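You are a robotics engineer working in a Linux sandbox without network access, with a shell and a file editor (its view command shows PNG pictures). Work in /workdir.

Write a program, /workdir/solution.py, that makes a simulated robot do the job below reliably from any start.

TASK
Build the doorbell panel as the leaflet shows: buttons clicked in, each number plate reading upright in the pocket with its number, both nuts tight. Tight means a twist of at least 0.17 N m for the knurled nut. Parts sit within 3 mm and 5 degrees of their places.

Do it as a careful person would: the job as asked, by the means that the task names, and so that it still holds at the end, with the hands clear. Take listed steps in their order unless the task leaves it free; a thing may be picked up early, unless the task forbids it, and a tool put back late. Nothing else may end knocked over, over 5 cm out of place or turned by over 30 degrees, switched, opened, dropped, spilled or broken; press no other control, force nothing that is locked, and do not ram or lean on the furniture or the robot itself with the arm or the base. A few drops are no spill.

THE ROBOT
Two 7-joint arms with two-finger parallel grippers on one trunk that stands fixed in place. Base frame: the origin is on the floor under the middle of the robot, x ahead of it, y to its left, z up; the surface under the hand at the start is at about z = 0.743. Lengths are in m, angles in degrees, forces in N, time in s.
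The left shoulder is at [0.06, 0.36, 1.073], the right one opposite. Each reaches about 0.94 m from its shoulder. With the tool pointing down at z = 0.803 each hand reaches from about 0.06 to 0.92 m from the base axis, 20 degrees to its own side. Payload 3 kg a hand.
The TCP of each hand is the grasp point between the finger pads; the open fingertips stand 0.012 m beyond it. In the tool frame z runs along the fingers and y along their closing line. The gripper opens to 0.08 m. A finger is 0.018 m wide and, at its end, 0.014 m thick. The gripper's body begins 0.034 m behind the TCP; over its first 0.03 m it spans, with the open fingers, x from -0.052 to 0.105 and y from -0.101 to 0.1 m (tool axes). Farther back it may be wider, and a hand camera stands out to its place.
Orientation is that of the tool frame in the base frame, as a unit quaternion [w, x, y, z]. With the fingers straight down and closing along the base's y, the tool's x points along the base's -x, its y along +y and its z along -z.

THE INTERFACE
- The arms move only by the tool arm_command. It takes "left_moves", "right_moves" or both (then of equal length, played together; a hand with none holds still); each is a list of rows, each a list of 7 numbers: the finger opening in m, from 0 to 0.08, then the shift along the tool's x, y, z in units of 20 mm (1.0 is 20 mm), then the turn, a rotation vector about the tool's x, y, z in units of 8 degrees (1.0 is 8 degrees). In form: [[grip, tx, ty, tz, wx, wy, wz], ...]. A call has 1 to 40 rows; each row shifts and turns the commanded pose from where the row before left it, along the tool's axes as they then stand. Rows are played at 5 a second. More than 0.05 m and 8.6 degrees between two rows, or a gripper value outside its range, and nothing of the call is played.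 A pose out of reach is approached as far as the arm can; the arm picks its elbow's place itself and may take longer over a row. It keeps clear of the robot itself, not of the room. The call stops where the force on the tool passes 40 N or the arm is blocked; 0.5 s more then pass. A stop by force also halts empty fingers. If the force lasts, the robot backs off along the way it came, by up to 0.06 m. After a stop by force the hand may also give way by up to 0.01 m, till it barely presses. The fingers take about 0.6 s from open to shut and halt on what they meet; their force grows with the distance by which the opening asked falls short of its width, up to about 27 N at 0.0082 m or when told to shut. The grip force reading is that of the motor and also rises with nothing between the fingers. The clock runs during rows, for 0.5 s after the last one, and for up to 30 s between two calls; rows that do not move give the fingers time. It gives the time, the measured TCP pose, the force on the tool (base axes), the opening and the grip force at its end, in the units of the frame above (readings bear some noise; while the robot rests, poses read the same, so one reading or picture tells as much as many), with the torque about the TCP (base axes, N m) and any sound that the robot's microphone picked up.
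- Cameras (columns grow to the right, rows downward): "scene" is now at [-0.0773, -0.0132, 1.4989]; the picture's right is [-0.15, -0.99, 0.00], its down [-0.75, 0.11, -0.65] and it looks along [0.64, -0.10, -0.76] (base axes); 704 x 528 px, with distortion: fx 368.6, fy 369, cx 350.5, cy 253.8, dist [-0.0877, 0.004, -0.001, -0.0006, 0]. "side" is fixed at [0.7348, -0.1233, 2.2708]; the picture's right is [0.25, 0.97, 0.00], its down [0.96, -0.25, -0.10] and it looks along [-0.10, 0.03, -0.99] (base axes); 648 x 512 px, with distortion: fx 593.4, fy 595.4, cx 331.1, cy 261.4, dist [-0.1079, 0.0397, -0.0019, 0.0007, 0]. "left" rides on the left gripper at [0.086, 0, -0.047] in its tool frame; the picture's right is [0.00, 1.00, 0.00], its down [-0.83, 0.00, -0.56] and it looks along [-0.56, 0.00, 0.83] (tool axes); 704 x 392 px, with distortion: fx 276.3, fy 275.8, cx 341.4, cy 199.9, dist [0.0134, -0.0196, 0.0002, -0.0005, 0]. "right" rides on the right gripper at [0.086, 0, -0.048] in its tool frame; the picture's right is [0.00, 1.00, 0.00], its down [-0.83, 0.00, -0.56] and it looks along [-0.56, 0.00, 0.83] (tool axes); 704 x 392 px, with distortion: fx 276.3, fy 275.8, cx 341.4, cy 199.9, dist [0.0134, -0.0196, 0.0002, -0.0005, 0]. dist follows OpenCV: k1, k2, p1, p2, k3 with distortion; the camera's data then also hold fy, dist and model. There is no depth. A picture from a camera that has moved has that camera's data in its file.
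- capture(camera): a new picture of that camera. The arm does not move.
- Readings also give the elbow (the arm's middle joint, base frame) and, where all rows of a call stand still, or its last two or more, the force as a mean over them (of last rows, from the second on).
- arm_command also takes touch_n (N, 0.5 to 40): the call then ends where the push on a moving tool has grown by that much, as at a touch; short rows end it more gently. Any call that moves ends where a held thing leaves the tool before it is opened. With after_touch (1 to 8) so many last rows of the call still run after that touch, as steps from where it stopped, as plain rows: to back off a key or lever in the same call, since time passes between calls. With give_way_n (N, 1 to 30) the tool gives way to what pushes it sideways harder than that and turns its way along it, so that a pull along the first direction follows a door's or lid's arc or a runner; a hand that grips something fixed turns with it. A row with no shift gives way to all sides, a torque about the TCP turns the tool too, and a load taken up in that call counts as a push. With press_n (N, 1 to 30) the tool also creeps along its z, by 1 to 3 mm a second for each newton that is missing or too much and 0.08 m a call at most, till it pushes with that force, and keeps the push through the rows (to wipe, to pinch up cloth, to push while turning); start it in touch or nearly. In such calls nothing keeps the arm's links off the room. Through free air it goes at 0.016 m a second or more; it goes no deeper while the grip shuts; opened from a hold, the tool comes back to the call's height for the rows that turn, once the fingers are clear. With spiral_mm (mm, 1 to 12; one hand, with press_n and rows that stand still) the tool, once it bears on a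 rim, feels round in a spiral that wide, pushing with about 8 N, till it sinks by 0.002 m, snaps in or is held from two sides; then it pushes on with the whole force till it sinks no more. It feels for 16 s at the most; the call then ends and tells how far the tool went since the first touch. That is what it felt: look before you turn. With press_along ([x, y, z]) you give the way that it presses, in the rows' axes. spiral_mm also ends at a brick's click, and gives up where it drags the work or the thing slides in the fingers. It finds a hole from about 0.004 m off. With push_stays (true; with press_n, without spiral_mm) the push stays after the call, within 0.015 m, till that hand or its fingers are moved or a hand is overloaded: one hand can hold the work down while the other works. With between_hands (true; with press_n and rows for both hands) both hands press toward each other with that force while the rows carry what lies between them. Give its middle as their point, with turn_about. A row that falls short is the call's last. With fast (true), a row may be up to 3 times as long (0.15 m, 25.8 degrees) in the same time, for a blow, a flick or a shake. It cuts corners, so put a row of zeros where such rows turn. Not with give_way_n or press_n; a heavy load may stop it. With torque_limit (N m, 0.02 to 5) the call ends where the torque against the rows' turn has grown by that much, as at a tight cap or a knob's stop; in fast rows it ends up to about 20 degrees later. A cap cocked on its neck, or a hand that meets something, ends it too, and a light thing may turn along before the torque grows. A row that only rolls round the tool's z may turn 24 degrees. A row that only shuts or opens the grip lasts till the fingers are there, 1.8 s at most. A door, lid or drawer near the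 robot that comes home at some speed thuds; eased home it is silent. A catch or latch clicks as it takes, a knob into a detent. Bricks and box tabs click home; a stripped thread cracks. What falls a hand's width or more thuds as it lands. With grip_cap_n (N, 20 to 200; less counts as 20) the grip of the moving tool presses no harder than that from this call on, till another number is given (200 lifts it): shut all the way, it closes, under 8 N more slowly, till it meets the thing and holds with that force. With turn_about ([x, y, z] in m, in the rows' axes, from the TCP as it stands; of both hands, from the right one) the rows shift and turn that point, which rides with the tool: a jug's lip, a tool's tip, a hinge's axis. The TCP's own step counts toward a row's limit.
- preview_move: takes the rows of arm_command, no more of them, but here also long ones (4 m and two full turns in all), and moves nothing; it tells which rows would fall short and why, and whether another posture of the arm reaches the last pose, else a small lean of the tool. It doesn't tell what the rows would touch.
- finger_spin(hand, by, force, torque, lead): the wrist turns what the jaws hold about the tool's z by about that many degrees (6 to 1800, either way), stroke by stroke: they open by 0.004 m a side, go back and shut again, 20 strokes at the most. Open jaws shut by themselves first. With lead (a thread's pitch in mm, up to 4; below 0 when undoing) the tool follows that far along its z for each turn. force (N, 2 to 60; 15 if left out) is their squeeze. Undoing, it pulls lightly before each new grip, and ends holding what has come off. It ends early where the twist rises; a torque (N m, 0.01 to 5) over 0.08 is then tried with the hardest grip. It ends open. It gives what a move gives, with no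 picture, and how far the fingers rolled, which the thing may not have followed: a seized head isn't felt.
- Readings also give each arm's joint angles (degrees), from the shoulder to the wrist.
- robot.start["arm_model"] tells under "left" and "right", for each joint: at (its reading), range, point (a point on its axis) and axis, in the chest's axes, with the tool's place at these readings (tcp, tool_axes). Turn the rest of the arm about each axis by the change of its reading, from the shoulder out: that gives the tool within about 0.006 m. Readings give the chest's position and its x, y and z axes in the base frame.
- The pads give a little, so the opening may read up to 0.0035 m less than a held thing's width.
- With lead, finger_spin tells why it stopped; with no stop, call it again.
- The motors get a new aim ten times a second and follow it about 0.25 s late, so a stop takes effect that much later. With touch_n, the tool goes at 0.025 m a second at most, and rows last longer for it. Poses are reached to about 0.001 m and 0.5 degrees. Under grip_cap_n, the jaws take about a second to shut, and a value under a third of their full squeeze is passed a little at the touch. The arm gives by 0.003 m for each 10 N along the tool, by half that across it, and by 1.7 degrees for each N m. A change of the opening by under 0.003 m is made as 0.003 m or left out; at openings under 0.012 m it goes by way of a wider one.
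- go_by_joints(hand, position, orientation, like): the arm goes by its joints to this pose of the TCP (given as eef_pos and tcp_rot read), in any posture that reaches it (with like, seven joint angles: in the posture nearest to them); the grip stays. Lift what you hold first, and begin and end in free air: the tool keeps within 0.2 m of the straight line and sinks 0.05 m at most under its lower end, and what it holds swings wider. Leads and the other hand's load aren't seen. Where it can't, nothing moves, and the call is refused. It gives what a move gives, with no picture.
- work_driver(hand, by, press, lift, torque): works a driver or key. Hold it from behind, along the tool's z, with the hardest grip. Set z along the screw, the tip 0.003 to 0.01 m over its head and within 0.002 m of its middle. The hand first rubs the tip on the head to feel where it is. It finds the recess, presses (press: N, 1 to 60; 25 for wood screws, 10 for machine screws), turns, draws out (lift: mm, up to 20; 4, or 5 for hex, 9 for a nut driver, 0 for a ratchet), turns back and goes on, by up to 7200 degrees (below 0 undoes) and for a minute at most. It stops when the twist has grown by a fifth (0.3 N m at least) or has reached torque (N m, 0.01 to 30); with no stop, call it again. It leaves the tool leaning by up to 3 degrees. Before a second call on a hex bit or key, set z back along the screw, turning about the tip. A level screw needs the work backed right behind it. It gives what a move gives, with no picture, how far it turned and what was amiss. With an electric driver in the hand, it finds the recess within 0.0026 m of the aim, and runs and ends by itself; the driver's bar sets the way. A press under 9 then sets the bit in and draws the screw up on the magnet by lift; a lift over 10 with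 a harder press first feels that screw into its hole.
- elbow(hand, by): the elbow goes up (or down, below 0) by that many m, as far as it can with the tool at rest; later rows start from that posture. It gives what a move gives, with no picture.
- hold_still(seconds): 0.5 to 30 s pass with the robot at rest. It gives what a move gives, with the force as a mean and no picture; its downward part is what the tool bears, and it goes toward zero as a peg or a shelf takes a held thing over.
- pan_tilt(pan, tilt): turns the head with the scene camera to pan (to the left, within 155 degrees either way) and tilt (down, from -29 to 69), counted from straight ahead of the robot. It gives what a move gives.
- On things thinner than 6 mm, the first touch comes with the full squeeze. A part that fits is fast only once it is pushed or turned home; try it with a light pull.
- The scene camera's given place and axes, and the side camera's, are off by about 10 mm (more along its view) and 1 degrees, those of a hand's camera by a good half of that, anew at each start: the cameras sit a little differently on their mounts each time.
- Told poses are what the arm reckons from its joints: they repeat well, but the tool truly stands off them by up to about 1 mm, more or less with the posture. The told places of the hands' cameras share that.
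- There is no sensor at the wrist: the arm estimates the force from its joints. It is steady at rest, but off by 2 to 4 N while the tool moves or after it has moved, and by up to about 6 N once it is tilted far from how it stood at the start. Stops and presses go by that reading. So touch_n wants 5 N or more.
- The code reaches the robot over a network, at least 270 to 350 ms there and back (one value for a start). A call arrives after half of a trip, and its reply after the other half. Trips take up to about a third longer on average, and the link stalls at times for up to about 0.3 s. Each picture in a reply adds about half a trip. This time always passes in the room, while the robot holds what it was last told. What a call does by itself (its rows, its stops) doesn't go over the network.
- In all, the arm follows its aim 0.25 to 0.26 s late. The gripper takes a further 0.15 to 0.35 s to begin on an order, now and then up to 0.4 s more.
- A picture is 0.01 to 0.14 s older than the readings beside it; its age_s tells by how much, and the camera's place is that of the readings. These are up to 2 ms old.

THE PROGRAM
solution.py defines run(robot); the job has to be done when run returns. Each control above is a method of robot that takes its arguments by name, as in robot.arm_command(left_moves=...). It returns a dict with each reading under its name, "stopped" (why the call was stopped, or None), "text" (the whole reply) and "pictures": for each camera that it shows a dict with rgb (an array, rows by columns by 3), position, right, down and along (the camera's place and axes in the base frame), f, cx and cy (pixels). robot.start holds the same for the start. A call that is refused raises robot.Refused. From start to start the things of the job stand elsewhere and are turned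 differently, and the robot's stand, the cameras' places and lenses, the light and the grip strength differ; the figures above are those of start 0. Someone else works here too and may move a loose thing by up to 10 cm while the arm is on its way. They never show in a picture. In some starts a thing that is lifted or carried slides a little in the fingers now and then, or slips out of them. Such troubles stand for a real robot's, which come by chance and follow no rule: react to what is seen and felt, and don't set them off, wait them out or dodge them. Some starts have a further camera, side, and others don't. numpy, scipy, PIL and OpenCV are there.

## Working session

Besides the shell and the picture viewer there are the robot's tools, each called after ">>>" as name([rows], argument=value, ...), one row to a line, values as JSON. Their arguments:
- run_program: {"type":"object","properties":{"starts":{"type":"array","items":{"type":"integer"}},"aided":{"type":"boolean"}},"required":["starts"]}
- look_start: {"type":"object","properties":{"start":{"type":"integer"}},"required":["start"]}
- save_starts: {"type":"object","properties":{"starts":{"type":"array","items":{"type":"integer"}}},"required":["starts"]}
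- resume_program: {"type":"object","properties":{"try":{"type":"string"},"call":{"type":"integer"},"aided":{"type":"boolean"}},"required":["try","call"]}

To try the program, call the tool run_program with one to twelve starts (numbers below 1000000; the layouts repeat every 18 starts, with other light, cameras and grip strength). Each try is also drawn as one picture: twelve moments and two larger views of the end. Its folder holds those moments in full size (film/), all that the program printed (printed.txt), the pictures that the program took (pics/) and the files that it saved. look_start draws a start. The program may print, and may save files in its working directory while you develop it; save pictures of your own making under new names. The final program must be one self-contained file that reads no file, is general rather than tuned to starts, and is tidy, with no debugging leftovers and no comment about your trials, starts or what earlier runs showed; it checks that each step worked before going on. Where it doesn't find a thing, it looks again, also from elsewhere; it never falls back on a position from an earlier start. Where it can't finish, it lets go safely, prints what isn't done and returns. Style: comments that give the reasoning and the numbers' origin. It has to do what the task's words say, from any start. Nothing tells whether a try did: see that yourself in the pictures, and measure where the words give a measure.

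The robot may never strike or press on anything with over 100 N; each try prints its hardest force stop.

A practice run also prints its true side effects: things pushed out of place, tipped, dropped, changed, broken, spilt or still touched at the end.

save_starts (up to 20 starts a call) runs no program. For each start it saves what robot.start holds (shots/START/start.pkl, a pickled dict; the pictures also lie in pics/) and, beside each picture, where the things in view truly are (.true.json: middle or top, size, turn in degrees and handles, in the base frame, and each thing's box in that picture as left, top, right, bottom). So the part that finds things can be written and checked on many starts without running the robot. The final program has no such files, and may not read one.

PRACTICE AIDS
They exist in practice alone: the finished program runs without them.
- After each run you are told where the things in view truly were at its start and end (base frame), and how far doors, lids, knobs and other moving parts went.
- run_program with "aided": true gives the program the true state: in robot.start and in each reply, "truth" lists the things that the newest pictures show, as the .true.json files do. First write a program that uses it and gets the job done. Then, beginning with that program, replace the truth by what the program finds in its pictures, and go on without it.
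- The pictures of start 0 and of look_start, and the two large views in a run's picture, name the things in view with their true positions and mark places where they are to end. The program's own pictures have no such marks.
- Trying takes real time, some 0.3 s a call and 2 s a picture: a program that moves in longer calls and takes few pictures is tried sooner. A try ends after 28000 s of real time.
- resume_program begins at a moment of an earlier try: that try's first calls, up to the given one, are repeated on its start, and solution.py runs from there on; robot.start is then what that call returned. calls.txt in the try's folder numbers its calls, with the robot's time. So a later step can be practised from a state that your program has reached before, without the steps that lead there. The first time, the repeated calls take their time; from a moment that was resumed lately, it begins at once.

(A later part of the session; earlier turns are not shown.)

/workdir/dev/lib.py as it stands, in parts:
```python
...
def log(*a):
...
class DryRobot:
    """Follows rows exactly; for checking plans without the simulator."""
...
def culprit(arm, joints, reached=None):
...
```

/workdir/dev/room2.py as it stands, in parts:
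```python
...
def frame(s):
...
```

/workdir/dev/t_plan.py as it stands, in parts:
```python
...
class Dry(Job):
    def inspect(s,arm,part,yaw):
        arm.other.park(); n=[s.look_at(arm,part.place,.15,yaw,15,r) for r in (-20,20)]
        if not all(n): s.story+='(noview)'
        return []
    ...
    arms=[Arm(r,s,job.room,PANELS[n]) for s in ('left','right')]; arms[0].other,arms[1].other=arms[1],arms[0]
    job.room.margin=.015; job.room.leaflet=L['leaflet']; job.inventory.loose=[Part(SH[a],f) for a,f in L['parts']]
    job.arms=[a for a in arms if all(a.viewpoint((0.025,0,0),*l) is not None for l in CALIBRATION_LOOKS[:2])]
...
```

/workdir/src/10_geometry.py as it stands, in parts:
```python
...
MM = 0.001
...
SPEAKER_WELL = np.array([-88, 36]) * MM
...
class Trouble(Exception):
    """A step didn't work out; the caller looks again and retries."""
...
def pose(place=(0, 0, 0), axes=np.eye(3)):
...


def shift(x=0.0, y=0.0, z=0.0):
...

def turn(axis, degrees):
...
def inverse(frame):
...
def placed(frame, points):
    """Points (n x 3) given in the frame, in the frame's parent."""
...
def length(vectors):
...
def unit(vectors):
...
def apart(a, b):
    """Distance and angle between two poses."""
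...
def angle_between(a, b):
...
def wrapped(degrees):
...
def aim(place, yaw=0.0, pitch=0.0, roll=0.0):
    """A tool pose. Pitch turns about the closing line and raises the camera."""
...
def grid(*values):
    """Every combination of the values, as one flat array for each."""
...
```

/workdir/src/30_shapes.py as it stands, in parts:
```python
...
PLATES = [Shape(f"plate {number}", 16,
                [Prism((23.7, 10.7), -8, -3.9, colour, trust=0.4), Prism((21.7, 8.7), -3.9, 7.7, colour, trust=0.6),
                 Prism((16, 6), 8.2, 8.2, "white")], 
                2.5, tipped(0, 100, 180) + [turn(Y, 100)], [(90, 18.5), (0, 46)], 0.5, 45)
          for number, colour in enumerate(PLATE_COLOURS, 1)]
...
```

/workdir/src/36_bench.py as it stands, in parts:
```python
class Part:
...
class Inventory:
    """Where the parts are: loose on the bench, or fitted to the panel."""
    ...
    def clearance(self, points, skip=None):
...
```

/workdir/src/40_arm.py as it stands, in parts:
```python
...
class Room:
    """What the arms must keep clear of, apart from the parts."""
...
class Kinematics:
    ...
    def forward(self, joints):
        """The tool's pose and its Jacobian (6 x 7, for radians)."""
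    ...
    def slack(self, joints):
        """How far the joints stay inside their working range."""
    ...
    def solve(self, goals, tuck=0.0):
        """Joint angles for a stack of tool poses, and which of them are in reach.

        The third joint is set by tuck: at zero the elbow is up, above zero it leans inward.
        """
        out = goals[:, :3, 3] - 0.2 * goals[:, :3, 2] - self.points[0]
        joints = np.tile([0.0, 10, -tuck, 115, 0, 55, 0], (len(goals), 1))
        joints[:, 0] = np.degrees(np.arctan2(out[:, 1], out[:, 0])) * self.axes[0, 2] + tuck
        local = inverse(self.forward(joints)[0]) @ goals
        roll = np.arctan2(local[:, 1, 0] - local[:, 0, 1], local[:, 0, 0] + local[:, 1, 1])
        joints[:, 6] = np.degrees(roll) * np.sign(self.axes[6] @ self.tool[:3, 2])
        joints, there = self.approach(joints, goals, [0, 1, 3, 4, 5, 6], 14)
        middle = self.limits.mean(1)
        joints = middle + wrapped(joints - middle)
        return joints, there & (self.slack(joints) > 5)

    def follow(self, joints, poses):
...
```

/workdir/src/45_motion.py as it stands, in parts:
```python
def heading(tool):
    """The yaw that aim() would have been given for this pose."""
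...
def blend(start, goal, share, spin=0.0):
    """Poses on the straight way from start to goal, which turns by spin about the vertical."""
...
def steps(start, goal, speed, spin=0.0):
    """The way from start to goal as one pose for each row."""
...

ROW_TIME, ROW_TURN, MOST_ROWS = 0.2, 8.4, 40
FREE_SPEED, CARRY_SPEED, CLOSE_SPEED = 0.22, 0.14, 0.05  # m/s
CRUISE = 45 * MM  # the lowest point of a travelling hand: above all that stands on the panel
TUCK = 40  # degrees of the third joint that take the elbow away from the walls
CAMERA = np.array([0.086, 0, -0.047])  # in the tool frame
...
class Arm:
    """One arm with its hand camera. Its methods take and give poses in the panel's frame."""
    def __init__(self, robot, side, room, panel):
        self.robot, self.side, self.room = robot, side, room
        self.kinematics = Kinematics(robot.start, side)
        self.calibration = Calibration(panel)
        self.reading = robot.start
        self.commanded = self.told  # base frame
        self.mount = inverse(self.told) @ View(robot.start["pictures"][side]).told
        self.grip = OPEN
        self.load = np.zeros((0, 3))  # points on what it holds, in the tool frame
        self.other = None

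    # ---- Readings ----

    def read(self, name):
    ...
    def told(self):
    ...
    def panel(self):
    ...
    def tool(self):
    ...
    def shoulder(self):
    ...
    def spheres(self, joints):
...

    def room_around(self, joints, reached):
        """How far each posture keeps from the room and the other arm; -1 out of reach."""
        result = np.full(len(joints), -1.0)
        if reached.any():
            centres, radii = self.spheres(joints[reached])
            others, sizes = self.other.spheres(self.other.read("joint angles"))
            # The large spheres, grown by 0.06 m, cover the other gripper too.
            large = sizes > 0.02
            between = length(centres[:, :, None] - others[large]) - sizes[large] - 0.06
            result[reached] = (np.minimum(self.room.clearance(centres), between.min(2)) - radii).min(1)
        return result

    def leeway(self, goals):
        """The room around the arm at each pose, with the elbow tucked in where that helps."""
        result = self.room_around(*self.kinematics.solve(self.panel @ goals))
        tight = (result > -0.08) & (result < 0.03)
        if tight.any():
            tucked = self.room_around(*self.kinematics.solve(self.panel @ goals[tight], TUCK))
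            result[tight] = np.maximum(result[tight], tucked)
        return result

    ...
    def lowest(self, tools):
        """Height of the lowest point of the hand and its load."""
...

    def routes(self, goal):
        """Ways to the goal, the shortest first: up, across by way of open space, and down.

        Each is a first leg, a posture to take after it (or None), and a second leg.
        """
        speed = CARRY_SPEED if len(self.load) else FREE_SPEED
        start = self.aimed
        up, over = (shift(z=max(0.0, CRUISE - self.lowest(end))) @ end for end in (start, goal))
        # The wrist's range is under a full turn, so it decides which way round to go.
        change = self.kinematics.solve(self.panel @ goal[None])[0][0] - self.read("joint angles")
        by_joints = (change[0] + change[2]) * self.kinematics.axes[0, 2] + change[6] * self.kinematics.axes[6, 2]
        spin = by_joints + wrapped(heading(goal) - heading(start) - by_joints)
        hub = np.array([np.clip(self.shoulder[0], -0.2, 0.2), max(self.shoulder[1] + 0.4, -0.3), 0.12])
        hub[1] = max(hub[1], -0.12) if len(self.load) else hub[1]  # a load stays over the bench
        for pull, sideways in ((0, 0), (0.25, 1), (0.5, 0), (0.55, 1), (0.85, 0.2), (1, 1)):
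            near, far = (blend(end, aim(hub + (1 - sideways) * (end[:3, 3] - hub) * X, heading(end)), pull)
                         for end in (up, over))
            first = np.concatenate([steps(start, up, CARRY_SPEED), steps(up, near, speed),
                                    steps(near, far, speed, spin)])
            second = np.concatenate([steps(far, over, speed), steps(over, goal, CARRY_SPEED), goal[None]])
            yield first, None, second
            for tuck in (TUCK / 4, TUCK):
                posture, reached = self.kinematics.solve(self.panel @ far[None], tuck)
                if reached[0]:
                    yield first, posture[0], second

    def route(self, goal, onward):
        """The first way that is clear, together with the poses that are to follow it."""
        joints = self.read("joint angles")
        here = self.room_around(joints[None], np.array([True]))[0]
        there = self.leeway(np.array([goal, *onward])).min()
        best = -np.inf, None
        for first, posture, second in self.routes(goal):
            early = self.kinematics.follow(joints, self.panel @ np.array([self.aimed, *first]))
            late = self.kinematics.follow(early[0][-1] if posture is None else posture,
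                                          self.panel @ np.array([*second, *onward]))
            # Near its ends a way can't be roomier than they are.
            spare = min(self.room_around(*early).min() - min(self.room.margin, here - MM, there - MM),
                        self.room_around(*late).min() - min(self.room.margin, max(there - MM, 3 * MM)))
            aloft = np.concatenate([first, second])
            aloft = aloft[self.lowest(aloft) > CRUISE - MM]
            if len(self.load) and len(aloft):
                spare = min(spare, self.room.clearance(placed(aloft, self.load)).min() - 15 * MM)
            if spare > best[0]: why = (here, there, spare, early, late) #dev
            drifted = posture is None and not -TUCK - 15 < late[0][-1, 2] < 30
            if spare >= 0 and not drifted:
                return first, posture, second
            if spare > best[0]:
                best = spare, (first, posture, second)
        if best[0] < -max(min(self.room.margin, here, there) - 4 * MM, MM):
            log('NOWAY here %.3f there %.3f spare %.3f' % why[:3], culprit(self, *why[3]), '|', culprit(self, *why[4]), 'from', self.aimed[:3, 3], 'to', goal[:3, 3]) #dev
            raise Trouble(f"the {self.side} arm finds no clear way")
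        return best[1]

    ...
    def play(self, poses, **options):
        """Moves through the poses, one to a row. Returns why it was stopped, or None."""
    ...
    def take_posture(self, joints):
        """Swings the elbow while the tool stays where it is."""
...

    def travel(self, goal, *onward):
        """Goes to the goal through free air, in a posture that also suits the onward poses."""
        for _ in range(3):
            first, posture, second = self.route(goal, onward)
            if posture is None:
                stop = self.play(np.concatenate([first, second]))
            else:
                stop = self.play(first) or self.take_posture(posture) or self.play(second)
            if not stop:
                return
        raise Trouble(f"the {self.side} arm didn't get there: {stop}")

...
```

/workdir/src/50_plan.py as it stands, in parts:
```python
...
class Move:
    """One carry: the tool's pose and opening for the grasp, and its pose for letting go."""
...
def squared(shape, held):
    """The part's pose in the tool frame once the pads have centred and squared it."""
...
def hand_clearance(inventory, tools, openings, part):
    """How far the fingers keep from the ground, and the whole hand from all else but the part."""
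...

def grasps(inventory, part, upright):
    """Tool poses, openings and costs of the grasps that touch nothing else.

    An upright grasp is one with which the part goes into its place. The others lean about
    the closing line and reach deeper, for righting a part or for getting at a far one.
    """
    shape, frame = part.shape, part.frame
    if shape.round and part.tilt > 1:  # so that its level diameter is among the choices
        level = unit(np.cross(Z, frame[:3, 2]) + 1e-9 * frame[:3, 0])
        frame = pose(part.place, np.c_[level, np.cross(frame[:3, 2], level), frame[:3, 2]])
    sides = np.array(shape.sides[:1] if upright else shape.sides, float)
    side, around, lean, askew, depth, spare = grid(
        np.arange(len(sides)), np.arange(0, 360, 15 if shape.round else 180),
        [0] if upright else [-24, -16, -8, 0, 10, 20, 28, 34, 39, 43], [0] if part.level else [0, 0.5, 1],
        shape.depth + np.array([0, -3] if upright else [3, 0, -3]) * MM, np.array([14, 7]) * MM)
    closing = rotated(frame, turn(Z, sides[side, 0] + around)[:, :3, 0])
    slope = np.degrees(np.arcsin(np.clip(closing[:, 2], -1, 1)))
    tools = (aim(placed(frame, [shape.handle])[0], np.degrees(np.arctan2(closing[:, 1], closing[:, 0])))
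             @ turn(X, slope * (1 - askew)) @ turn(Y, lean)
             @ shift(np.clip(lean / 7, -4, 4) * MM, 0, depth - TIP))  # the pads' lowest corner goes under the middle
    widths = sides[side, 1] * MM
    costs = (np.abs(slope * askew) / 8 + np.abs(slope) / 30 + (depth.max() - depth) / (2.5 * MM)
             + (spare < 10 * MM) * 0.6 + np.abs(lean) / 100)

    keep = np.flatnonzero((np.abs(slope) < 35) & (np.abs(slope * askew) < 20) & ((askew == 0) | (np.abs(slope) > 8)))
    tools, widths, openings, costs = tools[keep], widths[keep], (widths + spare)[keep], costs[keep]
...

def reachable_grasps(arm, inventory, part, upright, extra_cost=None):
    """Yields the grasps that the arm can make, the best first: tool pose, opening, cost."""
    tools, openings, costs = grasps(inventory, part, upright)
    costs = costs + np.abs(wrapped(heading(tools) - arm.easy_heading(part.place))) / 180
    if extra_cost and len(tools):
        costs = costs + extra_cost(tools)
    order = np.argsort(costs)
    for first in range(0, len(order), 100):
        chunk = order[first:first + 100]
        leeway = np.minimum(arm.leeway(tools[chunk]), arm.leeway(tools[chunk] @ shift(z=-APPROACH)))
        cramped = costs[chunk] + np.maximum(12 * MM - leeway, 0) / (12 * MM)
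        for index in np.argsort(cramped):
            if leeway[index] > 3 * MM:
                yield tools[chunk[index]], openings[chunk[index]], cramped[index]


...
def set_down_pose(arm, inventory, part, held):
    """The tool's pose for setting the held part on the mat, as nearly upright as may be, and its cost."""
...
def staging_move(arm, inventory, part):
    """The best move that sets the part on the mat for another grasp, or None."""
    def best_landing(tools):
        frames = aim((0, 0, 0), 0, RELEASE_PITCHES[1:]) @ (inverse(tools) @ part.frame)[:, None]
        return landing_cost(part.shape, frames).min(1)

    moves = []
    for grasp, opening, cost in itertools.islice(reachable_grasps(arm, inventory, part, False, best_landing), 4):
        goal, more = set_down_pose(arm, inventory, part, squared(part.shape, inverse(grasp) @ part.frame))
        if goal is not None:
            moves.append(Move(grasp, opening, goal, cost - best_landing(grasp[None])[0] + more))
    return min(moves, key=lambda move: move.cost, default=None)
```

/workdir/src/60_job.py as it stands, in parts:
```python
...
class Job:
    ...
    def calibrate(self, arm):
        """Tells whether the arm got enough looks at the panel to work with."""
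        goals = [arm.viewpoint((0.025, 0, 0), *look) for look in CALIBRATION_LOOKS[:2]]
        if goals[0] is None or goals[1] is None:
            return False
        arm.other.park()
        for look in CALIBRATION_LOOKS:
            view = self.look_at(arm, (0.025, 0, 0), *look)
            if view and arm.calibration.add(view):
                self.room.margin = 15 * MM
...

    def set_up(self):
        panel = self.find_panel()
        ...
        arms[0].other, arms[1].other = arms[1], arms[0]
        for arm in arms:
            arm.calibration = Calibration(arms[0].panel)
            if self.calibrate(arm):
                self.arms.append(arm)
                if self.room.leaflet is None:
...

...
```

```bash
cd /workdir && python3 - <<'E'
p='/workdir/src/45_motion.py'; s=open(p).read()
def rep(a,b):
    global s
    assert s.count(a)==1,(a,s.count(a)); s=s.replace(a,b)
rep('''        self.other = None

''','''        self.other = None
        self.rest = None  # the posture in which it waits while the other arm works

''')
a=s.index("    def room_around(self"); b=s.index("    def leeway(self")
s=s[:a]+'''    def room_around(self, joints, reached):
        """How far each posture keeps from the room and the resting other arm; -1 out of reach."""
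        result = np.full(len(joints), -1.0)
        if reached.any():
            centres, radii = self.spheres(joints[reached])
            nearest = self.room.clearance(centres)
            if self.other.rest is not None:
                others, sizes = self.other.spheres(self.other.rest)
                large = sizes > 0.02  # grown by 0.06 m, these cover the other gripper too
                nearest = np.minimum(nearest, (length(centres[:, :, None] - others[large]) - sizes[large]).min(2) - 0.06)
            result[reached] = (nearest - radii).min(1)
        return result

'''+s[b:]
a=s.index("    def routes(self"); b=s.index("    def route(self")
s=s[:a]+'''    def way_up(self, tool):
        """Three poses that lead up to cruising height, first out from under what hangs above."""
        low, high = (shift(z=max(0.0, height - self.lowest(tool))) @ tool for height in (HOP, CRUISE))
        inward = shift(-np.sign(tool[0, 3]) * np.array([0, 0.025, 0.05, 0.08]))
        *leeways, here = self.leeway(np.array([*(inward @ high), tool]))
        inward = inward[np.argmax(np.array(leeways) >= min(here - MM, self.room.margin))]
        return [low, inward @ low, inward @ high]

    def routes(self, goal):
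        """Ways to the goal, the shortest first: up, across by way of open space, and down.

        Each is a first leg, a posture to take after it (or None), and a second leg.
        """
        speed = CARRY_SPEED if len(self.load) else FREE_SPEED
        start = self.aimed
        rise, fall = [start, *self.way_up(start)], [goal, *self.way_up(goal)][::-1]
        # The wrist's range is under a full turn, so it decides which way round to go.
        change = self.kinematics.solve(self.panel @ goal[None])[0][0] - self.read("joint angles")
        by_joints = (change[0] + change[2]) * self.kinematics.axes[0, 2] + change[6] * self.kinematics.axes[6, 2]
        spin = by_joints + wrapped(heading(goal) - heading(start) - by_joints)
        hub = np.array([np.clip(self.shoulder[0], -0.2, 0.2), max(self.shoulder[1] + 0.4, -0.3), 0.12])
        hub[1] = max(hub[1], -0.12) if len(self.load) else hub[1]  # a load stays over the bench
        for pull, sideways in ((0, 0), (0.25, 1), (0.5, 0), (0.55, 1), (0.85, 0.2), (1, 1)):
            near, far = (blend(end, aim(hub + (1 - sideways) * (end[:3, 3] - hub) * X, heading(end)), pull)
                         for end in (rise[-1], fall[0]))
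            first = np.concatenate([through(rise), steps(rise[-1], near, speed), steps(near, far, speed, spin)])
            second = np.concatenate([steps(far, fall[0], speed), through(fall), goal[None]])
            yield first, None, second
            for tuck in (TUCK / 4, TUCK):
                posture, reached = self.kinematics.solve(self.panel @ far[None], tuck)
                if reached[0]:
                    yield first, posture[0], second

'''+s[b:]
rep('''ROW_TIME, ROW_TURN, MOST_ROWS''','''def through(poses):
    return np.concatenate([steps(a, b, CARRY_SPEED) for a, b in zip(poses, poses[1:])])


ROW_TIME, ROW_TURN, MOST_ROWS''')
rep('''TUCK = 40 ''','''HOP = 0.0  # the same for a short way beside the panel: above the loose parts
TUCK = 40 ''')
a=s.index("    def travel(self")
s=s[:a]+'''    def go(self, goal, *onward):
        """Goes to the goal through free air, in a posture that also suits the onward poses."""
        for _ in range(3):
            first, posture, second = self.route(goal, onward)
            if posture is None:
                stop = self.play(np.concatenate([first, second]))
            else:
                stop = self.play(first) or self.take_posture(posture) or self.play(second)
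            if not stop:
                return
        raise Trouble(f"the {self.side} arm didn't get there: {stop}")

    def travel(self, goal, *onward):
        self.other.park()
        self.go(goal, *onward)

    def choose_rest(self):
        """A posture drawn back to the arm's own side, as far as the walls allow."""
        outward = 1 if self.side == "left" else -1
        swing, radius = grid(np.arange(-20, 61, 5), [0.33, 0.40])
        goals = (pose(self.kinematics.points[0]) @ turn(Z, outward * swing - 90)
                 @ aim(np.c_[0 * radius, radius, 0 * radius - 0.05]))
        joints, reached = self.kinematics.solve(goals)
        room = self.room_around(joints, reached)
        best = np.argmin(100 * radius - swing + 3000 * np.maximum(0.06 - room, 0))
        self.rest = joints[best] if room[best] > 0.02 else self.read("joint angles")

    def park(self):
        goal = self.kinematics.forward(self.rest)[0]
        if apart(self.told, goal)[0] > 0.03:
            self.go(inverse(self.panel) @ goal)
'''
open(p,'w').write(s)
p='/workdir/src/60_job.py'; s=open(p).read()
s=s.replace("            arm.other.park()\n","").replace("        arm.other.park()\n","")
rep('''        for arm in arms:
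            arm.calibration = Cal''','''        for arm in arms:
            arm.choose_rest()
        for arm in arms:
            arm.calibration = Cal''')
open(p,'w').write(s)
p='/workdir/dev/t_plan.py'; s=open(p).read()
s=s.replace("arm.other.park(); ","").replace("    job.room.margin=.015;","    [a.choose_rest() for a in arms]; job.room.margin=.015;")
open(p,'w').write(s)
E
time python3 dev/t_plan.py 4 0 3 13 9 -v | grep -E "NOWAY|cpu" | uniq | cut -c1-600
```

```text
4 [[-0.27, -0.51], [0.45, -0.55]] 2 rllllllll[button 0/8>4]lrrrrrrrrlrr cpu 9 sim 508 postures 4
NOWAY here 0.046 there 0.046 spare -0.027 box10 -0.012 row 16/17 sphere 4 at [-0.53 -0.56  0.6 ] | box10 0.018 row 2/4 sphere 4 at [-0.5  -0.64  0.61] from [ 0.045 -0.17   0.017] to [-0.456 -0.19   0.241]
NOWAY here 0.031 there 0.046 spare -0.031 box2 0.031 row 0/10 sphere 67 at [-0.07 -0.11  0.03] | box10 -0.016 row 6/8 sphere 4 at [-0.54 -0.64  0.6 ] from [ 0.02  -0.17   0.025] to [-0.456 -0.19   0.241]
0 [[-0.42, -0.59], [0.29, -0.53]] 2 rlll[button 90/8>92]l[button 90/39>24](noview)!lllll[button 0/8>4]rrrrrr[plate 4 180/34>119]l[plate 4 100/24>37](noview)!(noview)!(noview)!(noview)!(noview)!(noview)!(noview)! FAILED the left arm finds no clear way cpu 17 sim 408 postures 6
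NOWAY here 0.046 there 0.064 spare -0.013 box0 0.046 row 0/11 sphere 74 at [ 0.01 -0.28  0.01] | box10 0.002 row 5/7 sphere 4 at [-0.52 -0.8   0.58] from [ 0.02  -0.17   0.017] to [-0.371 -0.358  0.243]
NOWAY here 0.058 there 0.064 spare -0.013 box0 0.058 row 0/13 sphere 74 at [ 0.05 -0.26  0.03] | box10 0.002 row 5/7 sphere 4 at [-0.52 -0.8   0.58] from [ 0.095 -0.17   0.018] to [-0.371 -0.358  0.243]
3 [[-0.39, -0.69], [0.32, -0.6]] 2 rl[button 0/8>4]rllll[button 0/0>6]rl[button 0/34>0]rl[button 90/0>90]l[button 90/39>24](noview)!l[button 0/16>2](noview)!(noview)!(noview)!(noview)!(noview)!(noview)! FAILED the left arm finds no clear way cpu 21 sim 344 postures 6
NOWAY here 0.019 there 0.019 spare -1.015 unreached at 28/55 [ -17.   -2.   -2.  170.  -26.    7. -127.] | box0 0.019 row 4/5 sphere 68 at [ 0.03 -0.26 -0.01] from [-0.005 -0.168  0.007] to [ 0.02  -0.17   0.002]
NOWAY here 0.039 there 0.019 spare -1.015 unreached at 26/53 [ -17.   -2.   -2.  170.  -26.    7. -127.] | box0 0.019 row 4/5 sphere 68 at [ 0.03 -0.26 -0.01] from [-0.005 -0.168  0.037] to [ 0.02  -0.17   0.002]
13 [[-0.36, -0.95], [0.17, -0.46]] 2 r[speaker 0/10>0]rrrrrrrrr[button 90/0>90]r! FAILED the right arm finds no clear way cpu 11 sim 226 postures 1
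9 [[-0.26, -0.65], [0.46, -0.73]] 2 r[speaker 0/0>6]lllllllllr[plate 1 0/8>4]lr[plate 2 0/16>2]ll[plate 3 0/0>0]lll[plate 5 0/8>4]lr[plate 6 0/24>3]lr!!!!!!! FAILED there is no way to grasp the plate 8 cpu 19 sim 578 postures 2
real	1m18.065s
user	1m18.606s
sys	0m0.673s
```

```bash
cd /workdir && cat > /tmp/a.py <<'E'
exec(open('/workdir/dev/lib.py').read())
LAY,PANELS=pickle.load(open('/workdir/tmp/layouts.pkl','rb')); SH={s.name:s for s in KIT}
r=DryRobot(9); room=Room(); arms=[Arm(r,s,room,PANELS[9]) for s in ('left','right')]; arms[0].other,arms[1].other=arms[1],arms[0]
for a in arms:
    for t in (0,40):
        j,ok=a.kinematics.solve(a.told[None],t); print(a.side,t,j.round(),a.kinematics.spheres(j)[0][0,3:5].mean(0))
    print(a.kinematics.limits.T)
L=LAY[9]; room.leaflet=L['leaflet']; inv=Inventory(room); inv.loose=[Part(SH[a],f) for a,f in L['parts']]
p=[p for p in inv.loose if p.shape.name=='plate 8'][0]; print(p.place,p.tilt,p.frame[:3,0], room.leaflet[:3,3])
for q in inv.loose:
    if length(q.place-p.place)<.08: print(q.shape.name,q.place)
for up in (True,False):
    t,o,c=grasps(inv,p,up); print(len(t),[a.leeway(t).max() for a in arms] if len(t) else '')
E
python3 /tmp/a.py
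```

```text
left 0 [[ 10. -30.   0. 147.  -0.  63.  10.]] [-0.025  0.375  1.388]
left 40 [[ 56. -40. -40. 145. -26.  69.  33.]] [0.017 0.516 1.357]
[[-160.  -95. -160.   30. -160.  -29. -205.]
 [ 160.   95.  160.  170.  160.  175.  115.]]
right 0 [[ 15.   7.   0. 115.  -0.  58.  15.]] [ 0.177 -0.33   1.376]
right 40 [[ 53.   9. -40. 115.   7.  58.  10.]] [ 0.17  -0.302  1.375]
[[-160.  -95. -160.   30. -160.  -29. -205.]
 [ 160.   95.  160.  170.  160.  175.  115.]]
[ 0.191  0.115 -0.022] 0.00013181612586574893 [ 0.948  0.318 -0.   ] [-0.021  0.237 -0.039]
plate 2 [ 0.199  0.064 -0.022]
plate 6 [ 0.26   0.112 -0.022]
plate 8 [ 0.191  0.115 -0.022]
8 [np.float64(-1.0), np.float64(-1.0)]
87 [np.float64(-1.0), np.float64(-1.0)]
```

```bash
cd /workdir && cat >> /tmp/a.py <<'E'
a=arms[1]; k=a.kinematics
print(k.points, k.tool[:3,3])
for yaw in (18,198):
  for lean in (-24,0,20,28,34,39,43):
    g=a.panel@aim(p.place+.01*Z,yaw,lean); j,ok=k.solve(g[None]); print(yaw,lean,j.round(),ok, apart(k.forward(j)[0],g)[0], hand_clearance(inv,(inverse(a.panel)@g)[None],.06,p))
E
python3 /tmp/a.py | tail -22
```

```text
87 [np.float64(-1.0), np.float64(-1.0)]
[[ 0.06  -0.36   1.073]
 [ 0.06  -0.36   1.073]
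 [ 0.098 -0.353  1.387]
 [ 0.177 -0.332  1.377]
 [ 0.535 -0.237  1.244]
 [ 0.535 -0.237  1.244]
 [ 0.62  -0.214  1.137]] [ 0.62  -0.214  1.037]
18 -24 [[24. 87.  0. 29.  0. 41. -1.]] [False] [0.015] (array([0.004]), array([-0.012]))
18 0 [[24. 86.  0. 21. -0. 73. -0.]] [False] [0.082] (array([0.006]), array([0.002]))
18 20 [[24. 86.  0. 17. -0. 95. -0.]] [False] [0.151] (array([0.004]), array([0.002]))
18 28 [[ 24.  86.   0.  16.  -0. 103.  -0.]] [False] [0.177] (array([0.003]), array([-0.01]))
18 34 [[ 24.  86.   0.  15.  -0. 108.  -0.]] [False] [0.194] (array([0.003]), array([-0.021]))
18 39 [[ 24.  86.   0.  15.  -0. 111.  -0.]] [False] [0.207] (array([0.003]), array([-0.03]))
18 43 [[ 24.  86.   0.  15.  -0. 114.  -0.]] [False] [0.217] (array([0.003]), array([-0.042]))
198 -24 [[  24.   86.    0.   17.   -0.   99. -180.]] [False] [0.164] (array([0.004]), array([-0.02]))
198 0 [[  24.   86.    0.   21.   -0.   73. -180.]] [False] [0.082] (array([0.006]), array([0.002]))
198 20 [[  24.   87.    0.   25.    0.   47. -181.]] [False] [0.024] (array([0.004]), array([0.001]))
198 28 [[  24.   88.    0.   28.    0.   36. -181.]] [False] [0.008] (array([0.003]), array([-0.007]))
198 34 [[  24.   88.    0.   32.    1.   26. -181.]] [False] [0.] (array([0.003]), array([-0.013]))
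198 39 [[  24.   84.    0.   41.    1.   16. -181.]] [ True] [0.] (array([0.003]), array([-0.019]))
198 43 [[  24.   84.    0.   44.    1.    9. -182.]] [ True] [0.] (array([0.003]), array([-0.023]))
```

```bash
cd /workdir && cat > /tmp/b.py <<'E'
import glob,json,numpy as np
rows=[]
for d in glob.glob('/workdir/shots/*'):
    n=int(d.split('/')[-1]); T=json.load(open(sorted(glob.glob(d+'/pics/*scene.true.json'))[0])); T=T['things'] if isinstance(T,dict) and 'things' in T else T
    ds=[(min(np.hypot(t['centre'][0]-.06,t['centre'][1]-s) for s in (.36,-.36)),t['name']) for t in T if 'centre' in t]
    rows.append((n%18,n,max(ds)))
for l in range(18): print(l,' '.join('%d:%.2f'%(n,d[0]) for a,n,d in sorted(rows) if a==l), set(d[1] for a,n,d in rows if a==l and d[0]>.79))
E
python3 /tmp/b.py
```

```text
0 0:0.73 18:0.73 36:0.73 54:0.73 72:0.73 set()
1 1:0.73 19:0.73 37:0.73 55:0.73 73:0.73 set()
2 2:0.68 20:0.68 38:0.68 56:0.68 74:0.68 set()
3 3:0.80 21:0.80 39:0.80 57:0.80 75:0.80 {'bell button'}
4 4:0.72 22:0.72 40:0.61 58:0.72 76:0.72 set()
5 5:0.77 23:0.66 41:0.77 59:0.66 77:0.66 set()
6 6:0.76 24:0.76 42:0.76 60:0.76 78:0.76 set()
7 7:0.71 25:0.71 43:0.71 61:0.71 79:0.71 set()
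8 8:0.73 26:0.73 44:0.73 62:0.73 80:0.73 set()
9 9:0.88 27:0.88 45:0.88 63:0.88 81:0.88 99999:0.88 {'number plate'}
10 10:0.73 28:0.73 46:0.73 64:0.73 82:0.73 1000:0.73 set()
11 11:0.70 29:0.70 47:0.70 65:0.70 83:0.70 1001:0.70 set()
12 12:0.68 30:0.68 48:0.68 66:0.68 84:0.68 set()
13 13:0.79 31:0.68 49:0.68 67:0.79 85:0.79 103:0.79 121:0.68 {'bell button'}
14 14:0.75 32:0.75 50:0.75 68:0.75 5000:0.75 set()
15 15:0.80 33:0.80 51:0.80 69:0.80 5001:0.80 {'number plate'}
16 16:0.78 34:0.78 52:0.78 70:0.78 set()
17 17:0.68 35:0.68 53:0.68 71:0.68 set()
```

```bash
cd /workdir && cat > dev/ed.py <<'E'
"""Small editing helpers: F(path) opens, rep(a,b) replaces, cut(a,b,new) replaces from a up to b."""
import atexit
_cur=[None,None]
def _flush():
    if _cur[0]: open(_cur[0],'w').write(_cur[1])
atexit.register(_flush)
def F(p):
    import glob
    _flush(); p=(glob.glob('/workdir/src/'+p+'*') or ['/workdir/'+p])[0]; _cur[:]=[p,open(p).read()]
def rep(a,b,n=1):
    assert _cur[1].count(a)==n,(a,_cur[1].count(a)); _cur[1]=_cur[1].replace(a,b)
def cut(a,b,new):
    s=_cur[1]; i=s.index(a); j=s.index(b,i) if b else len(s); _cur[1]=s[:i]+new+s[j:]
E
python3 - <<'E'
exec(open('/workdir/dev/ed.py').read())
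F('45')
cut('''        tight = (result > -0.08)''','''        return result

    def first_fit''','''        for tuck in (TUCK, -TUCK):
            tight = (result > -0.08) & (result < 0.03)
            if tight.any():
                tucked = self.room_around(*self.kinematics.solve(self.panel @ goals[tight], tuck))
                result[tight] = np.maximum(result[tight], tucked)
''')
cut('''            first = np.concatenate([through(rise)''','''    def route(self''','''            up, across = np.concatenate([through(rise), steps(rise[-1], near, speed)]), steps(near, far, speed, spin)
            down = np.concatenate([steps(far, fall[0], speed), through(fall), goal[None]])
            yield np.concatenate([up, across]), None, down
            for tuck in (0, TUCK, -TUCK):
                postures, reached = self.kinematics.solve(self.panel @ np.array([far, near]), tuck)
                if reached[0]:
                    yield np.concatenate([up, across]), postures[0], down
                if reached[1]:
                    yield up, postures[1], np.concatenate([across, down])

''')
rep("not -TUCK - 15 < late[0][-1, 2] < 30","abs(late[0][-1, 2]) > TUCK + 10")
rep("if spare > best[0]: why = (here, there, spare, early, late) #dev","if spare > best[0]: why = (here, there, spare, early, late) #dev\n            if os.environ.get('WHY') and spare < 0: log('  way', posture is not None, culprit(self, *early), '|', culprit(self, *late)) #dev")
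F('40')
rep("at zero the elbow is up, above zero it leans inward.","at zero the elbow is up, else it leans to one side.")
F('50')
rep("def grasps(inventory, part, upright):","def grasps(inventory, part, upright, offset):")
rep("[-24, -16, -8, 0,","[-26, -22, -15, -8, 0,")
rep("aim(placed(frame, [shape.handle])[0], np","aim(placed(frame, [shape.handle])[0] + offset, np")
rep("upright, extra_cost=None):","upright, extra_cost=None, short=0.0):")
rep("grasps(inventory, part, upright)\n","grasps(inventory, part, upright, short * unit((arm.shoulder - part.place) * [1, 1, 0]))\n")
cut('''    for grasp, opening, cost in itertools.islice(reachable_grasps(arm, inventory, part, False''',None,'''    for short in np.array([0, 4, 8] if part.shape in PLATES else [0, 3]) * MM:  # at the end of the arm's reach
        options = reachable_grasps(arm, inventory, part, False, best_landing, short)
        for grasp, opening, cost in itertools.islice(options, 4):
            goal, more = set_down_pose(arm, inventory, part, squared(part.shape, inverse(grasp) @ part.frame))
            if goal is not None:
                moves.append(Move(grasp, opening, goal, cost - best_landing(grasp[None])[0] + more + short / MM))
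        if moves:
            return min(moves, key=lambda move: move.cost)
    return None
''')
E
WHY=1 python3 dev/t_plan.py 13 -v 2>/dev/null| grep -B42 -m1 NOWAY | awk 'NR%7==1' | cut -c1-200;  python3 dev/t_plan.py 0 3 9 -v | grep -E "NOWAY|cpu" | uniq | cut -c1-600
```

```text
  way True room 0.016 row 0/1 sphere 61 at [-0.27  0.22  0.13] | unreached at 0/10 [-3. 75. -1. 27.  4. 83. 13.]
PLAN button right ('stage', 86, 0, np.float64(0.03), 0)
  way True box2 0.019 row 0/4 sphere 61 at [ 0.08 -0.11  0.01] | unreached at 23/56 [ -52.   -3.   34.  170.  -27.    6. -118.]
  way True unreached at 37/54 [  -7.   -3.  -12.  159.   -4.   26. -210.] | unreached at 1/8 [   6.   -1.  -33.  161. -110.    6.  124.]
  way False unreached at 36/53 [ -10.   -3.  -14.  155.   -2.   28. -212.] | box0 0.019 row 8/9 sphere 68 at [ 0.03 -0.26 -0.01]
  way False unreached at 37/55 [ -11.   -6.  -33.  156.   -7.   29. -213.] | box0 0.019 row 11/12 sphere 68 at [ 0.03 -0.26 -0.01]
NOWAY here 0.019 there 0.019 spare -1.015 unreached at 28/55 [ -11.   -2.   -8.  170.  -28.    7. -126.] | box0 0.019 row 4/5 sphere 68 at [ 0.03 -0.26 -0.01] from [-0.005 -0.168  0.007] to [ 0.02  -0
0 [[-0.42, -0.59], [0.29, -0.53]] 2 rlll[button 90/8>92]l[button 90/39>24]rlllll[button 0/8>4]rrrrr[plate 4 180/34>119]l[plate 4 100/26>35]rrrrr[plate 8 28/10>6]rlrr cpu 20 sim 637 postures 11
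3 [[-0.39, -0.69], [0.32, -0.6]] 2 rl[button 0/8>4]rllll[button 0/0>6]rl[button 0/34>0]rl[button 90/0>90]l[button 90/39>24]rl[button 0/15>3]rr[plate 1 100/10>100]l[plate 1 100/26>35]rrrrrr[plate 6 19/12>4]rrr[plate 8 0/0>0]rrrr[nut 47/15>4]r cpu 37 sim 764 postures 12
9 [[-0.26, -0.65], [0.46, -0.73]] 2 r[speaker 0/0>6]lllllllllr[plate 1 0/8>4]lr[plate 2 0/15>3]ll[plate 3 0/0>0]lll[plate 5 0/8>4]lr[plate 6 0/22>2]lr!!!!!!! FAILED there is no way to grasp the plate 8 cpu 30 sim 580 postures 3
```

```bash
cd /workdir && python3 - <<'E'
exec(open('/workdir/dev/ed.py').read())
F('45')
rep('''        spin = by_joints + wrapped(heading(goal) - heading(start) - by_joints)
''','''        likely = by_joints + wrapped(heading(goal) - heading(start) - by_joints)
''')
rep('''        for pull, sideways in ((0, 0), (0.25, 1), (0.5, 0), (0.55, 1), (0.85, 0.2), (1, 1)):
''','''        detours = (0, 0), (0.25, 1), (0.5, 0), (0.55, 1), (0.85, 0.2), (1, 1)
        for spin, (pull, sideways) in itertools.product((likely, likely - np.copysign(360, likely)), detours):
''')
E
python3 dev/t_plan.py 13 -v | grep -E "NOWAY|cpu" | uniq | cut -c1-600
cat > /tmp/a.py <<'E'
exec(open('/workdir/dev/lib.py').read())
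LAY,PANELS=pickle.load(open('/workdir/tmp/layouts.pkl','rb')); SH={s.name:s for s in KIT}
r=DryRobot(9); room=Room(); arms=[Arm(r,s,room,PANELS[9]) for s in ('left','right')]; arms[0].other,arms[1].other=arms[1],arms[0]
L=LAY[9]; room.leaflet=L['leaflet']; inv=Inventory(room); inv.loose=[Part(SH[a],f) for a,f in L['parts'] if a in ('plate 8','nut','face plate')]
p=[p for p in inv.loose if p.shape.name=='plate 8'][0]; a=arms[1]; k=a.kinematics
for short in (0,.008):
    t,o,c=grasps(inv,p,False,short*unit((a.shoulder-p.place)*[1,1,0])); g=a.panel@t; j,ok=k.solve(g); d=apart(k.forward(j)[0],g)[0]
    for i in np.argsort(-j[:,3])[:5]: print(short,heading(t[i]).round(),angle_between(t[i,:3,2],-Z).round(),t[i,2,3].round(4),j[i].round(),ok[i],d[i].round(4))
E
python3 /tmp/a.py
```

```text
NOWAY here 0.019 there 0.019 spare -1.015 unreached at 28/55 [ -11.   -2.   -8.  170.  -28.    7. -126.] | box0 0.019 row 4/5 sphere 68 at [ 0.03 -0.26 -0.01] from [-0.005 -0.168  0.007] to [ 0.02  -0.17   0.002]
NOWAY here 0.039 there 0.019 spare -1.015 unreached at 26/53 [ -11.   -2.   -8.  170.  -28.    7. -126.] | box0 0.019 row 4/5 sphere 68 at [ 0.03 -0.26 -0.01] from [-0.005 -0.168  0.037] to [ 0.02  -0.17   0.002]
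13 [[-0.36, -0.95], [0.17, -0.46]] 2 r[speaker 0/10>0]rrrrrrrrr[button 90/0>90]r! FAILED the right arm finds no clear way cpu 19 sim 231 postures 3
0 19.0 22.0 -0.0073 [24. 75.  0. 49.  1. 34. -1.] False 0.0293
0 19.0 22.0 -0.0073 [24. 75.  0. 49.  1. 34. -1.] False 0.0293
0 19.0 26.0 -0.0072 [24. 87.  0. 28.  1. 39. -1.] False 0.0075
0 19.0 26.0 -0.0072 [24. 87.  0. 28.  1. 39. -1.] False 0.0075
0 -161.0 20.0 -0.0101 [  24.   87.    0.   25.    0.   47. -181.] False 0.0223
0.008 -161.0 20.0 -0.0101 [  24.   83.    0.   34.    0.   43. -181.] False 0.0158
0.008 -161.0 20.0 -0.0101 [  24.   83.    0.   34.    0.   43. -181.] False 0.0158
0.008 19.0 26.0 -0.0072 [24. 86.  0. 30.  1. 38. -2.] False 0.0
0.008 19.0 26.0 -0.0072 [24. 86.  0. 30.  1. 38. -2.] False 0.0
0.008 19.0 22.0 -0.01 [24. 86.  0. 29.  1. 43. -1.] False 0.0099
```

```bash
cd /workdir && ls runs/016_start4 runs/016_start4/film | head -40; python3 - <<'E'
import cv2,glob
f=sorted(glob.glob('/workdir/runs/016_start4/film/*'))
im=cv2.imread(f[5]); print(im.shape)
E
```

```text
runs/016_start4:
calls.txt
film
film.png
log.pkl
pics
printed.txt
solution.py
trace.txt

runs/016_start4/film:
00_0s.png
01_17s.png
02_45s.png
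03_63s.png
04_92s.png
05_109s.png
06_136s.png
07_165s.png
08_206s.png
09_242s.png
10_303s.png
11_346s.png
(400, 640, 3)
```

```bash
cd /workdir && python3 - <<'E'
exec(open('/workdir/dev/ed.py').read())
F('45')
rep("'to', goal[:3, 3]) #dev","'to', goal[:3, 3], joints.round(), [self.kinematics.solve(self.panel @ goal[None], t)[0][0].round() for t in (0, TUCK, -TUCK)], heading(self.aimed), heading(goal)) #dev")
E
WHY=1 python3 dev/t_plan.py 13 -v 2>/dev/null > /tmp/o.txt; grep -B42 -m1 NOWAY /tmp/o.txt | tail -9 | cut -c1-460
```

```text
  way True box2 0.019 row 0/8 sphere 61 at [ 0.08 -0.11  0.01] | unreached at 3/11 [-76.  -8.  58. 171.  -5.  -1.  30.]
  way False box2 0.019 row 0/12 sphere 61 at [ 0.08 -0.11  0.01] | unreached at 3/12 [-59.  -6.  21. 171. -43.  -1.  49.]
  way True box2 0.019 row 0/12 sphere 61 at [ 0.08 -0.11  0.01] | unreached at 2/12 [-43.  -8.  10. 170.  -7.   6.  16.]
  way True box2 0.019 row 0/12 sphere 61 at [ 0.08 -0.11  0.01] | unreached at 2/12 [-43.  -8.  10. 170.  -7.   6.  16.]
  way True box2 0.019 row 0/12 sphere 61 at [ 0.08 -0.11  0.01] | unreached at 5/12 [ -29.   -1.   -1.  161. -120.    5.  132.]
  way True box2 0.019 row 0/12 sphere 61 at [ 0.08 -0.11  0.01] | unreached at 5/12 [ -29.   -1.   -1.  161. -120.    5.  132.]
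  way True box2 0.019 row 0/12 sphere 61 at [ 0.08 -0.11  0.01] | unreached at 3/12 [-67.  -7.  49. 173.  28.  -2.  -2.]
  way True box2 0.019 row 0/12 sphere 61 at [ 0.08 -0.11  0.01] | unreached at 3/12 [-67.  -7.  49. 173.  28.  -2.  -2.]
NOWAY here 0.019 there 0.019 spare -1.015 unreached at 28/55 [ -11.   -2.   -8.  170.  -28.    7. -126.] | box0 0.019 row 4/5 sphere 68 at [ 0.03 -0.26 -0.01] from [-0.005 -0.168  0.007] to [ 0.02  -0.17   0.002] [-17.  22.  -2. 140.  19.  56.   8.] [array([ -18.,   13.,    0.,  157., -143.,   18., -193.]), array([  31.,   20.,  -40.,  153., -161.,   11., -161.]), array([ -63.,   17.,   40.,  159., -136.,   26., -210.])] 4.48897866485599e-08 9.417363552492
```

```bash
cd /workdir && python3 - <<'E'
exec(open('/workdir/dev/ed.py').read())
F('40')
rep('''        return joints, there & (self.slack(joints) > 5)
''','''        # A flipped wrist can't be got to by straight moves of the tool.
        return joints, there & (self.slack(joints) > 5) & (np.abs(joints[:, 4]) < 85)
''')
E
python3 dev/t_plan.py 13 -v | grep -E "NOWAY|cpu" | uniq | cut -c1-600
```

```text
13 [[-0.36, -0.95], [0.17, -0.46]] 2 r[speaker 0/10>0]r[speaker 0/10>0]r[speaker 0/10>0]r[speaker 0/10>0]r[speaker 0/10>0]r[speaker 0/10>0]r[speaker 0/10>0]r[speaker 0/10>0]r[speaker 0/10>0]r[speaker 0/10>0]r[speaker 0/10>0]r[speaker 0/10>0]r[speaker 0/10>0]r[speaker 0/10>0] FAILED the speaker can't be brought to its place cpu 45 sim 230 postures 2
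```

```bash
cd /workdir && cat > /tmp/a.py <<'E'
exec(open('/workdir/dev/lib.py').read())
r=DryRobot(9); k=r.kin['right']; rng=np.random.default_rng(0)
for tuck in (0,40,-40):
    q=rng.uniform([-60,-40,0,36,-70,-20,-195],[80,88,0,164,70,140,105],(20000,7)); q[:,2]=-tuck; T=k.forward(q)[0]
    m=(T[:,2,2]<-.7)&(T[:,2,3]>.745)&(T[:,2,3]<1.05); q,T=q[m],T[m]; t=time.time(); j,ok=k.solve(T,tuck); print(tuck,len(q),ok.mean(),time.time()-t); print(np.c_[q,j][~ok][:4].round())
E
python3 /tmp/a.py
```

```text
0 2244 0.9652406417112299 0.1212153434753418
[[   7.    4.    0.  150.  -34.  -20. -100.   24.    4.    0.  132.  126.   -1.  113.]
 [  38.   17.    0.  155.   50.    1. -110.   25.   17.    0.  160.  -12.   -5.  -62.]
 [ -40.   10.    0.  154.   58.  -18.  -91.  -65.    7.    0.  145. -107.    4.   51.]
 [   8.   39.    0.  131.   29.  -16.   39.   -7.   39.    0.  116. -109.    2. -197.]]
40 2459 0.956079707198048 0.1368236541748047
[[  55.   37.  -40.  146.   19.  -14. -182.   40.   30.  -40.  132. -102.    2.  -77.]
 [ -23.    2.  -40.  159.   58.  -15.   87.  -50.   -1.  -40.  150. -104.    1. -137.]
 [  70.   42.  -40.  161.   38.  -16.  -59.   45.   23.  -40.  150. -105.   17.   53.]
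 [  19.   22.  -40.  156.   34.  -15.   17.   -1.   15.  -40.  143. -105.    4.  134.]]
-40 2481 0.9536477226924627 0.13681268692016602
[[  65.   34.   40.  134.   56.  -17.  -63.   45.   40.   40.  126. -105.    8.   76.]
 [  14.   53.   40.  140.  -64.  -10.  -53.   37.   34.   40.  136.   96.   14. -183.]
 [  51.   23.   40.  152.  -65.   -7.  -80.   77.   14.   40.  148.   86.    3. -204.]
 [  61.   29.   40.  128.   59.   -7.   93.   56.   29.   40.  133.   25.   -9.  124.]]
```

```bash
cd /workdir && python3 dev/t_plan.py 13 -v 2>/dev/null | head -5 | cut -c1-200; cat > /tmp/a.py <<'E'
exec(open('/workdir/dev/lib.py').read())
LAY,PANELS=pickle.load(open('/workdir/tmp/layouts.pkl','rb')); SH={s.name:s for s in KIT}
r=DryRobot(13); room=Room(); arms=[Arm(r,s,room,PANELS[13]) for s in ('left','right')]; arms[0].other,arms[1].other=arms[1],arms[0]
[a.choose_rest() for a in arms]; print([a.rest.round() for a in arms],[a.read('joint angles') for a in arms])
a=arms[1]; room.leaflet=LAY[13]['leaflet']
g=aim([*SPEAKER_WELL,.014],np.arange(-180,180,45)); j,ok=a.kinematics.solve(a.panel@g); print(j.round(),ok,a.leeway(g)); print(culprit(a,j[4:5]))
E
python3 /tmp/a.py
```

```text
PLAN speaker right ('stage', 7, 10, np.float64(0.06), 0)
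set down [ 0.02  -0.17  -0.014] heading 8.415801992239644e-16 tilt 0.00011509172761812904
PLAN speaker right ('stage', 15, 10, np.float64(0.06), 0)
set down [ 0.02  -0.17  -0.014] heading -2.956124976912911e-16 tilt 0.00011501253205694478
PLAN speaker right ('stage', 15, 10, np.float64(0.06), 0)
[array([ 40.,  12.,   4., 115.,  -1.,  53.,  45.]), array([-60., -37.,   0., 161.,   0.,  56.,   0.])] [array([ 40.4,  12.2,   4.1, 115.2,  -1.1,  52.7,  45.1]), array([-89.8, -16.4,   1. , 148. ,   0.4,  48.4, -89.1])]
[[ -16.   30.    0.  124.    0.   26. -153.]
 [ -16.   30.    0.  124.    0.   26. -198.]
 [ -16.   30.    0.  124.    0.   26.  117.]
 [ -16.   30.    0.  124.    0.   26.   72.]
 [ -16.   30.    0.  124.    0.   26.   27.]
 [ -16.   30.    0.  124.    0.   26.  -18.]
 [ -16.   30.    0.  124.    0.   26.  -63.]
 [ -16.   30.    0.  124.    0.   26. -108.]] [ True  True False  True  True  True  True  True] [ 0.036  0.028 -1.     0.028  0.027  0.028  0.027  0.034]
box14 0.027 row 0/1 sphere 70 at [-0.1  -0.04  0.06]
```

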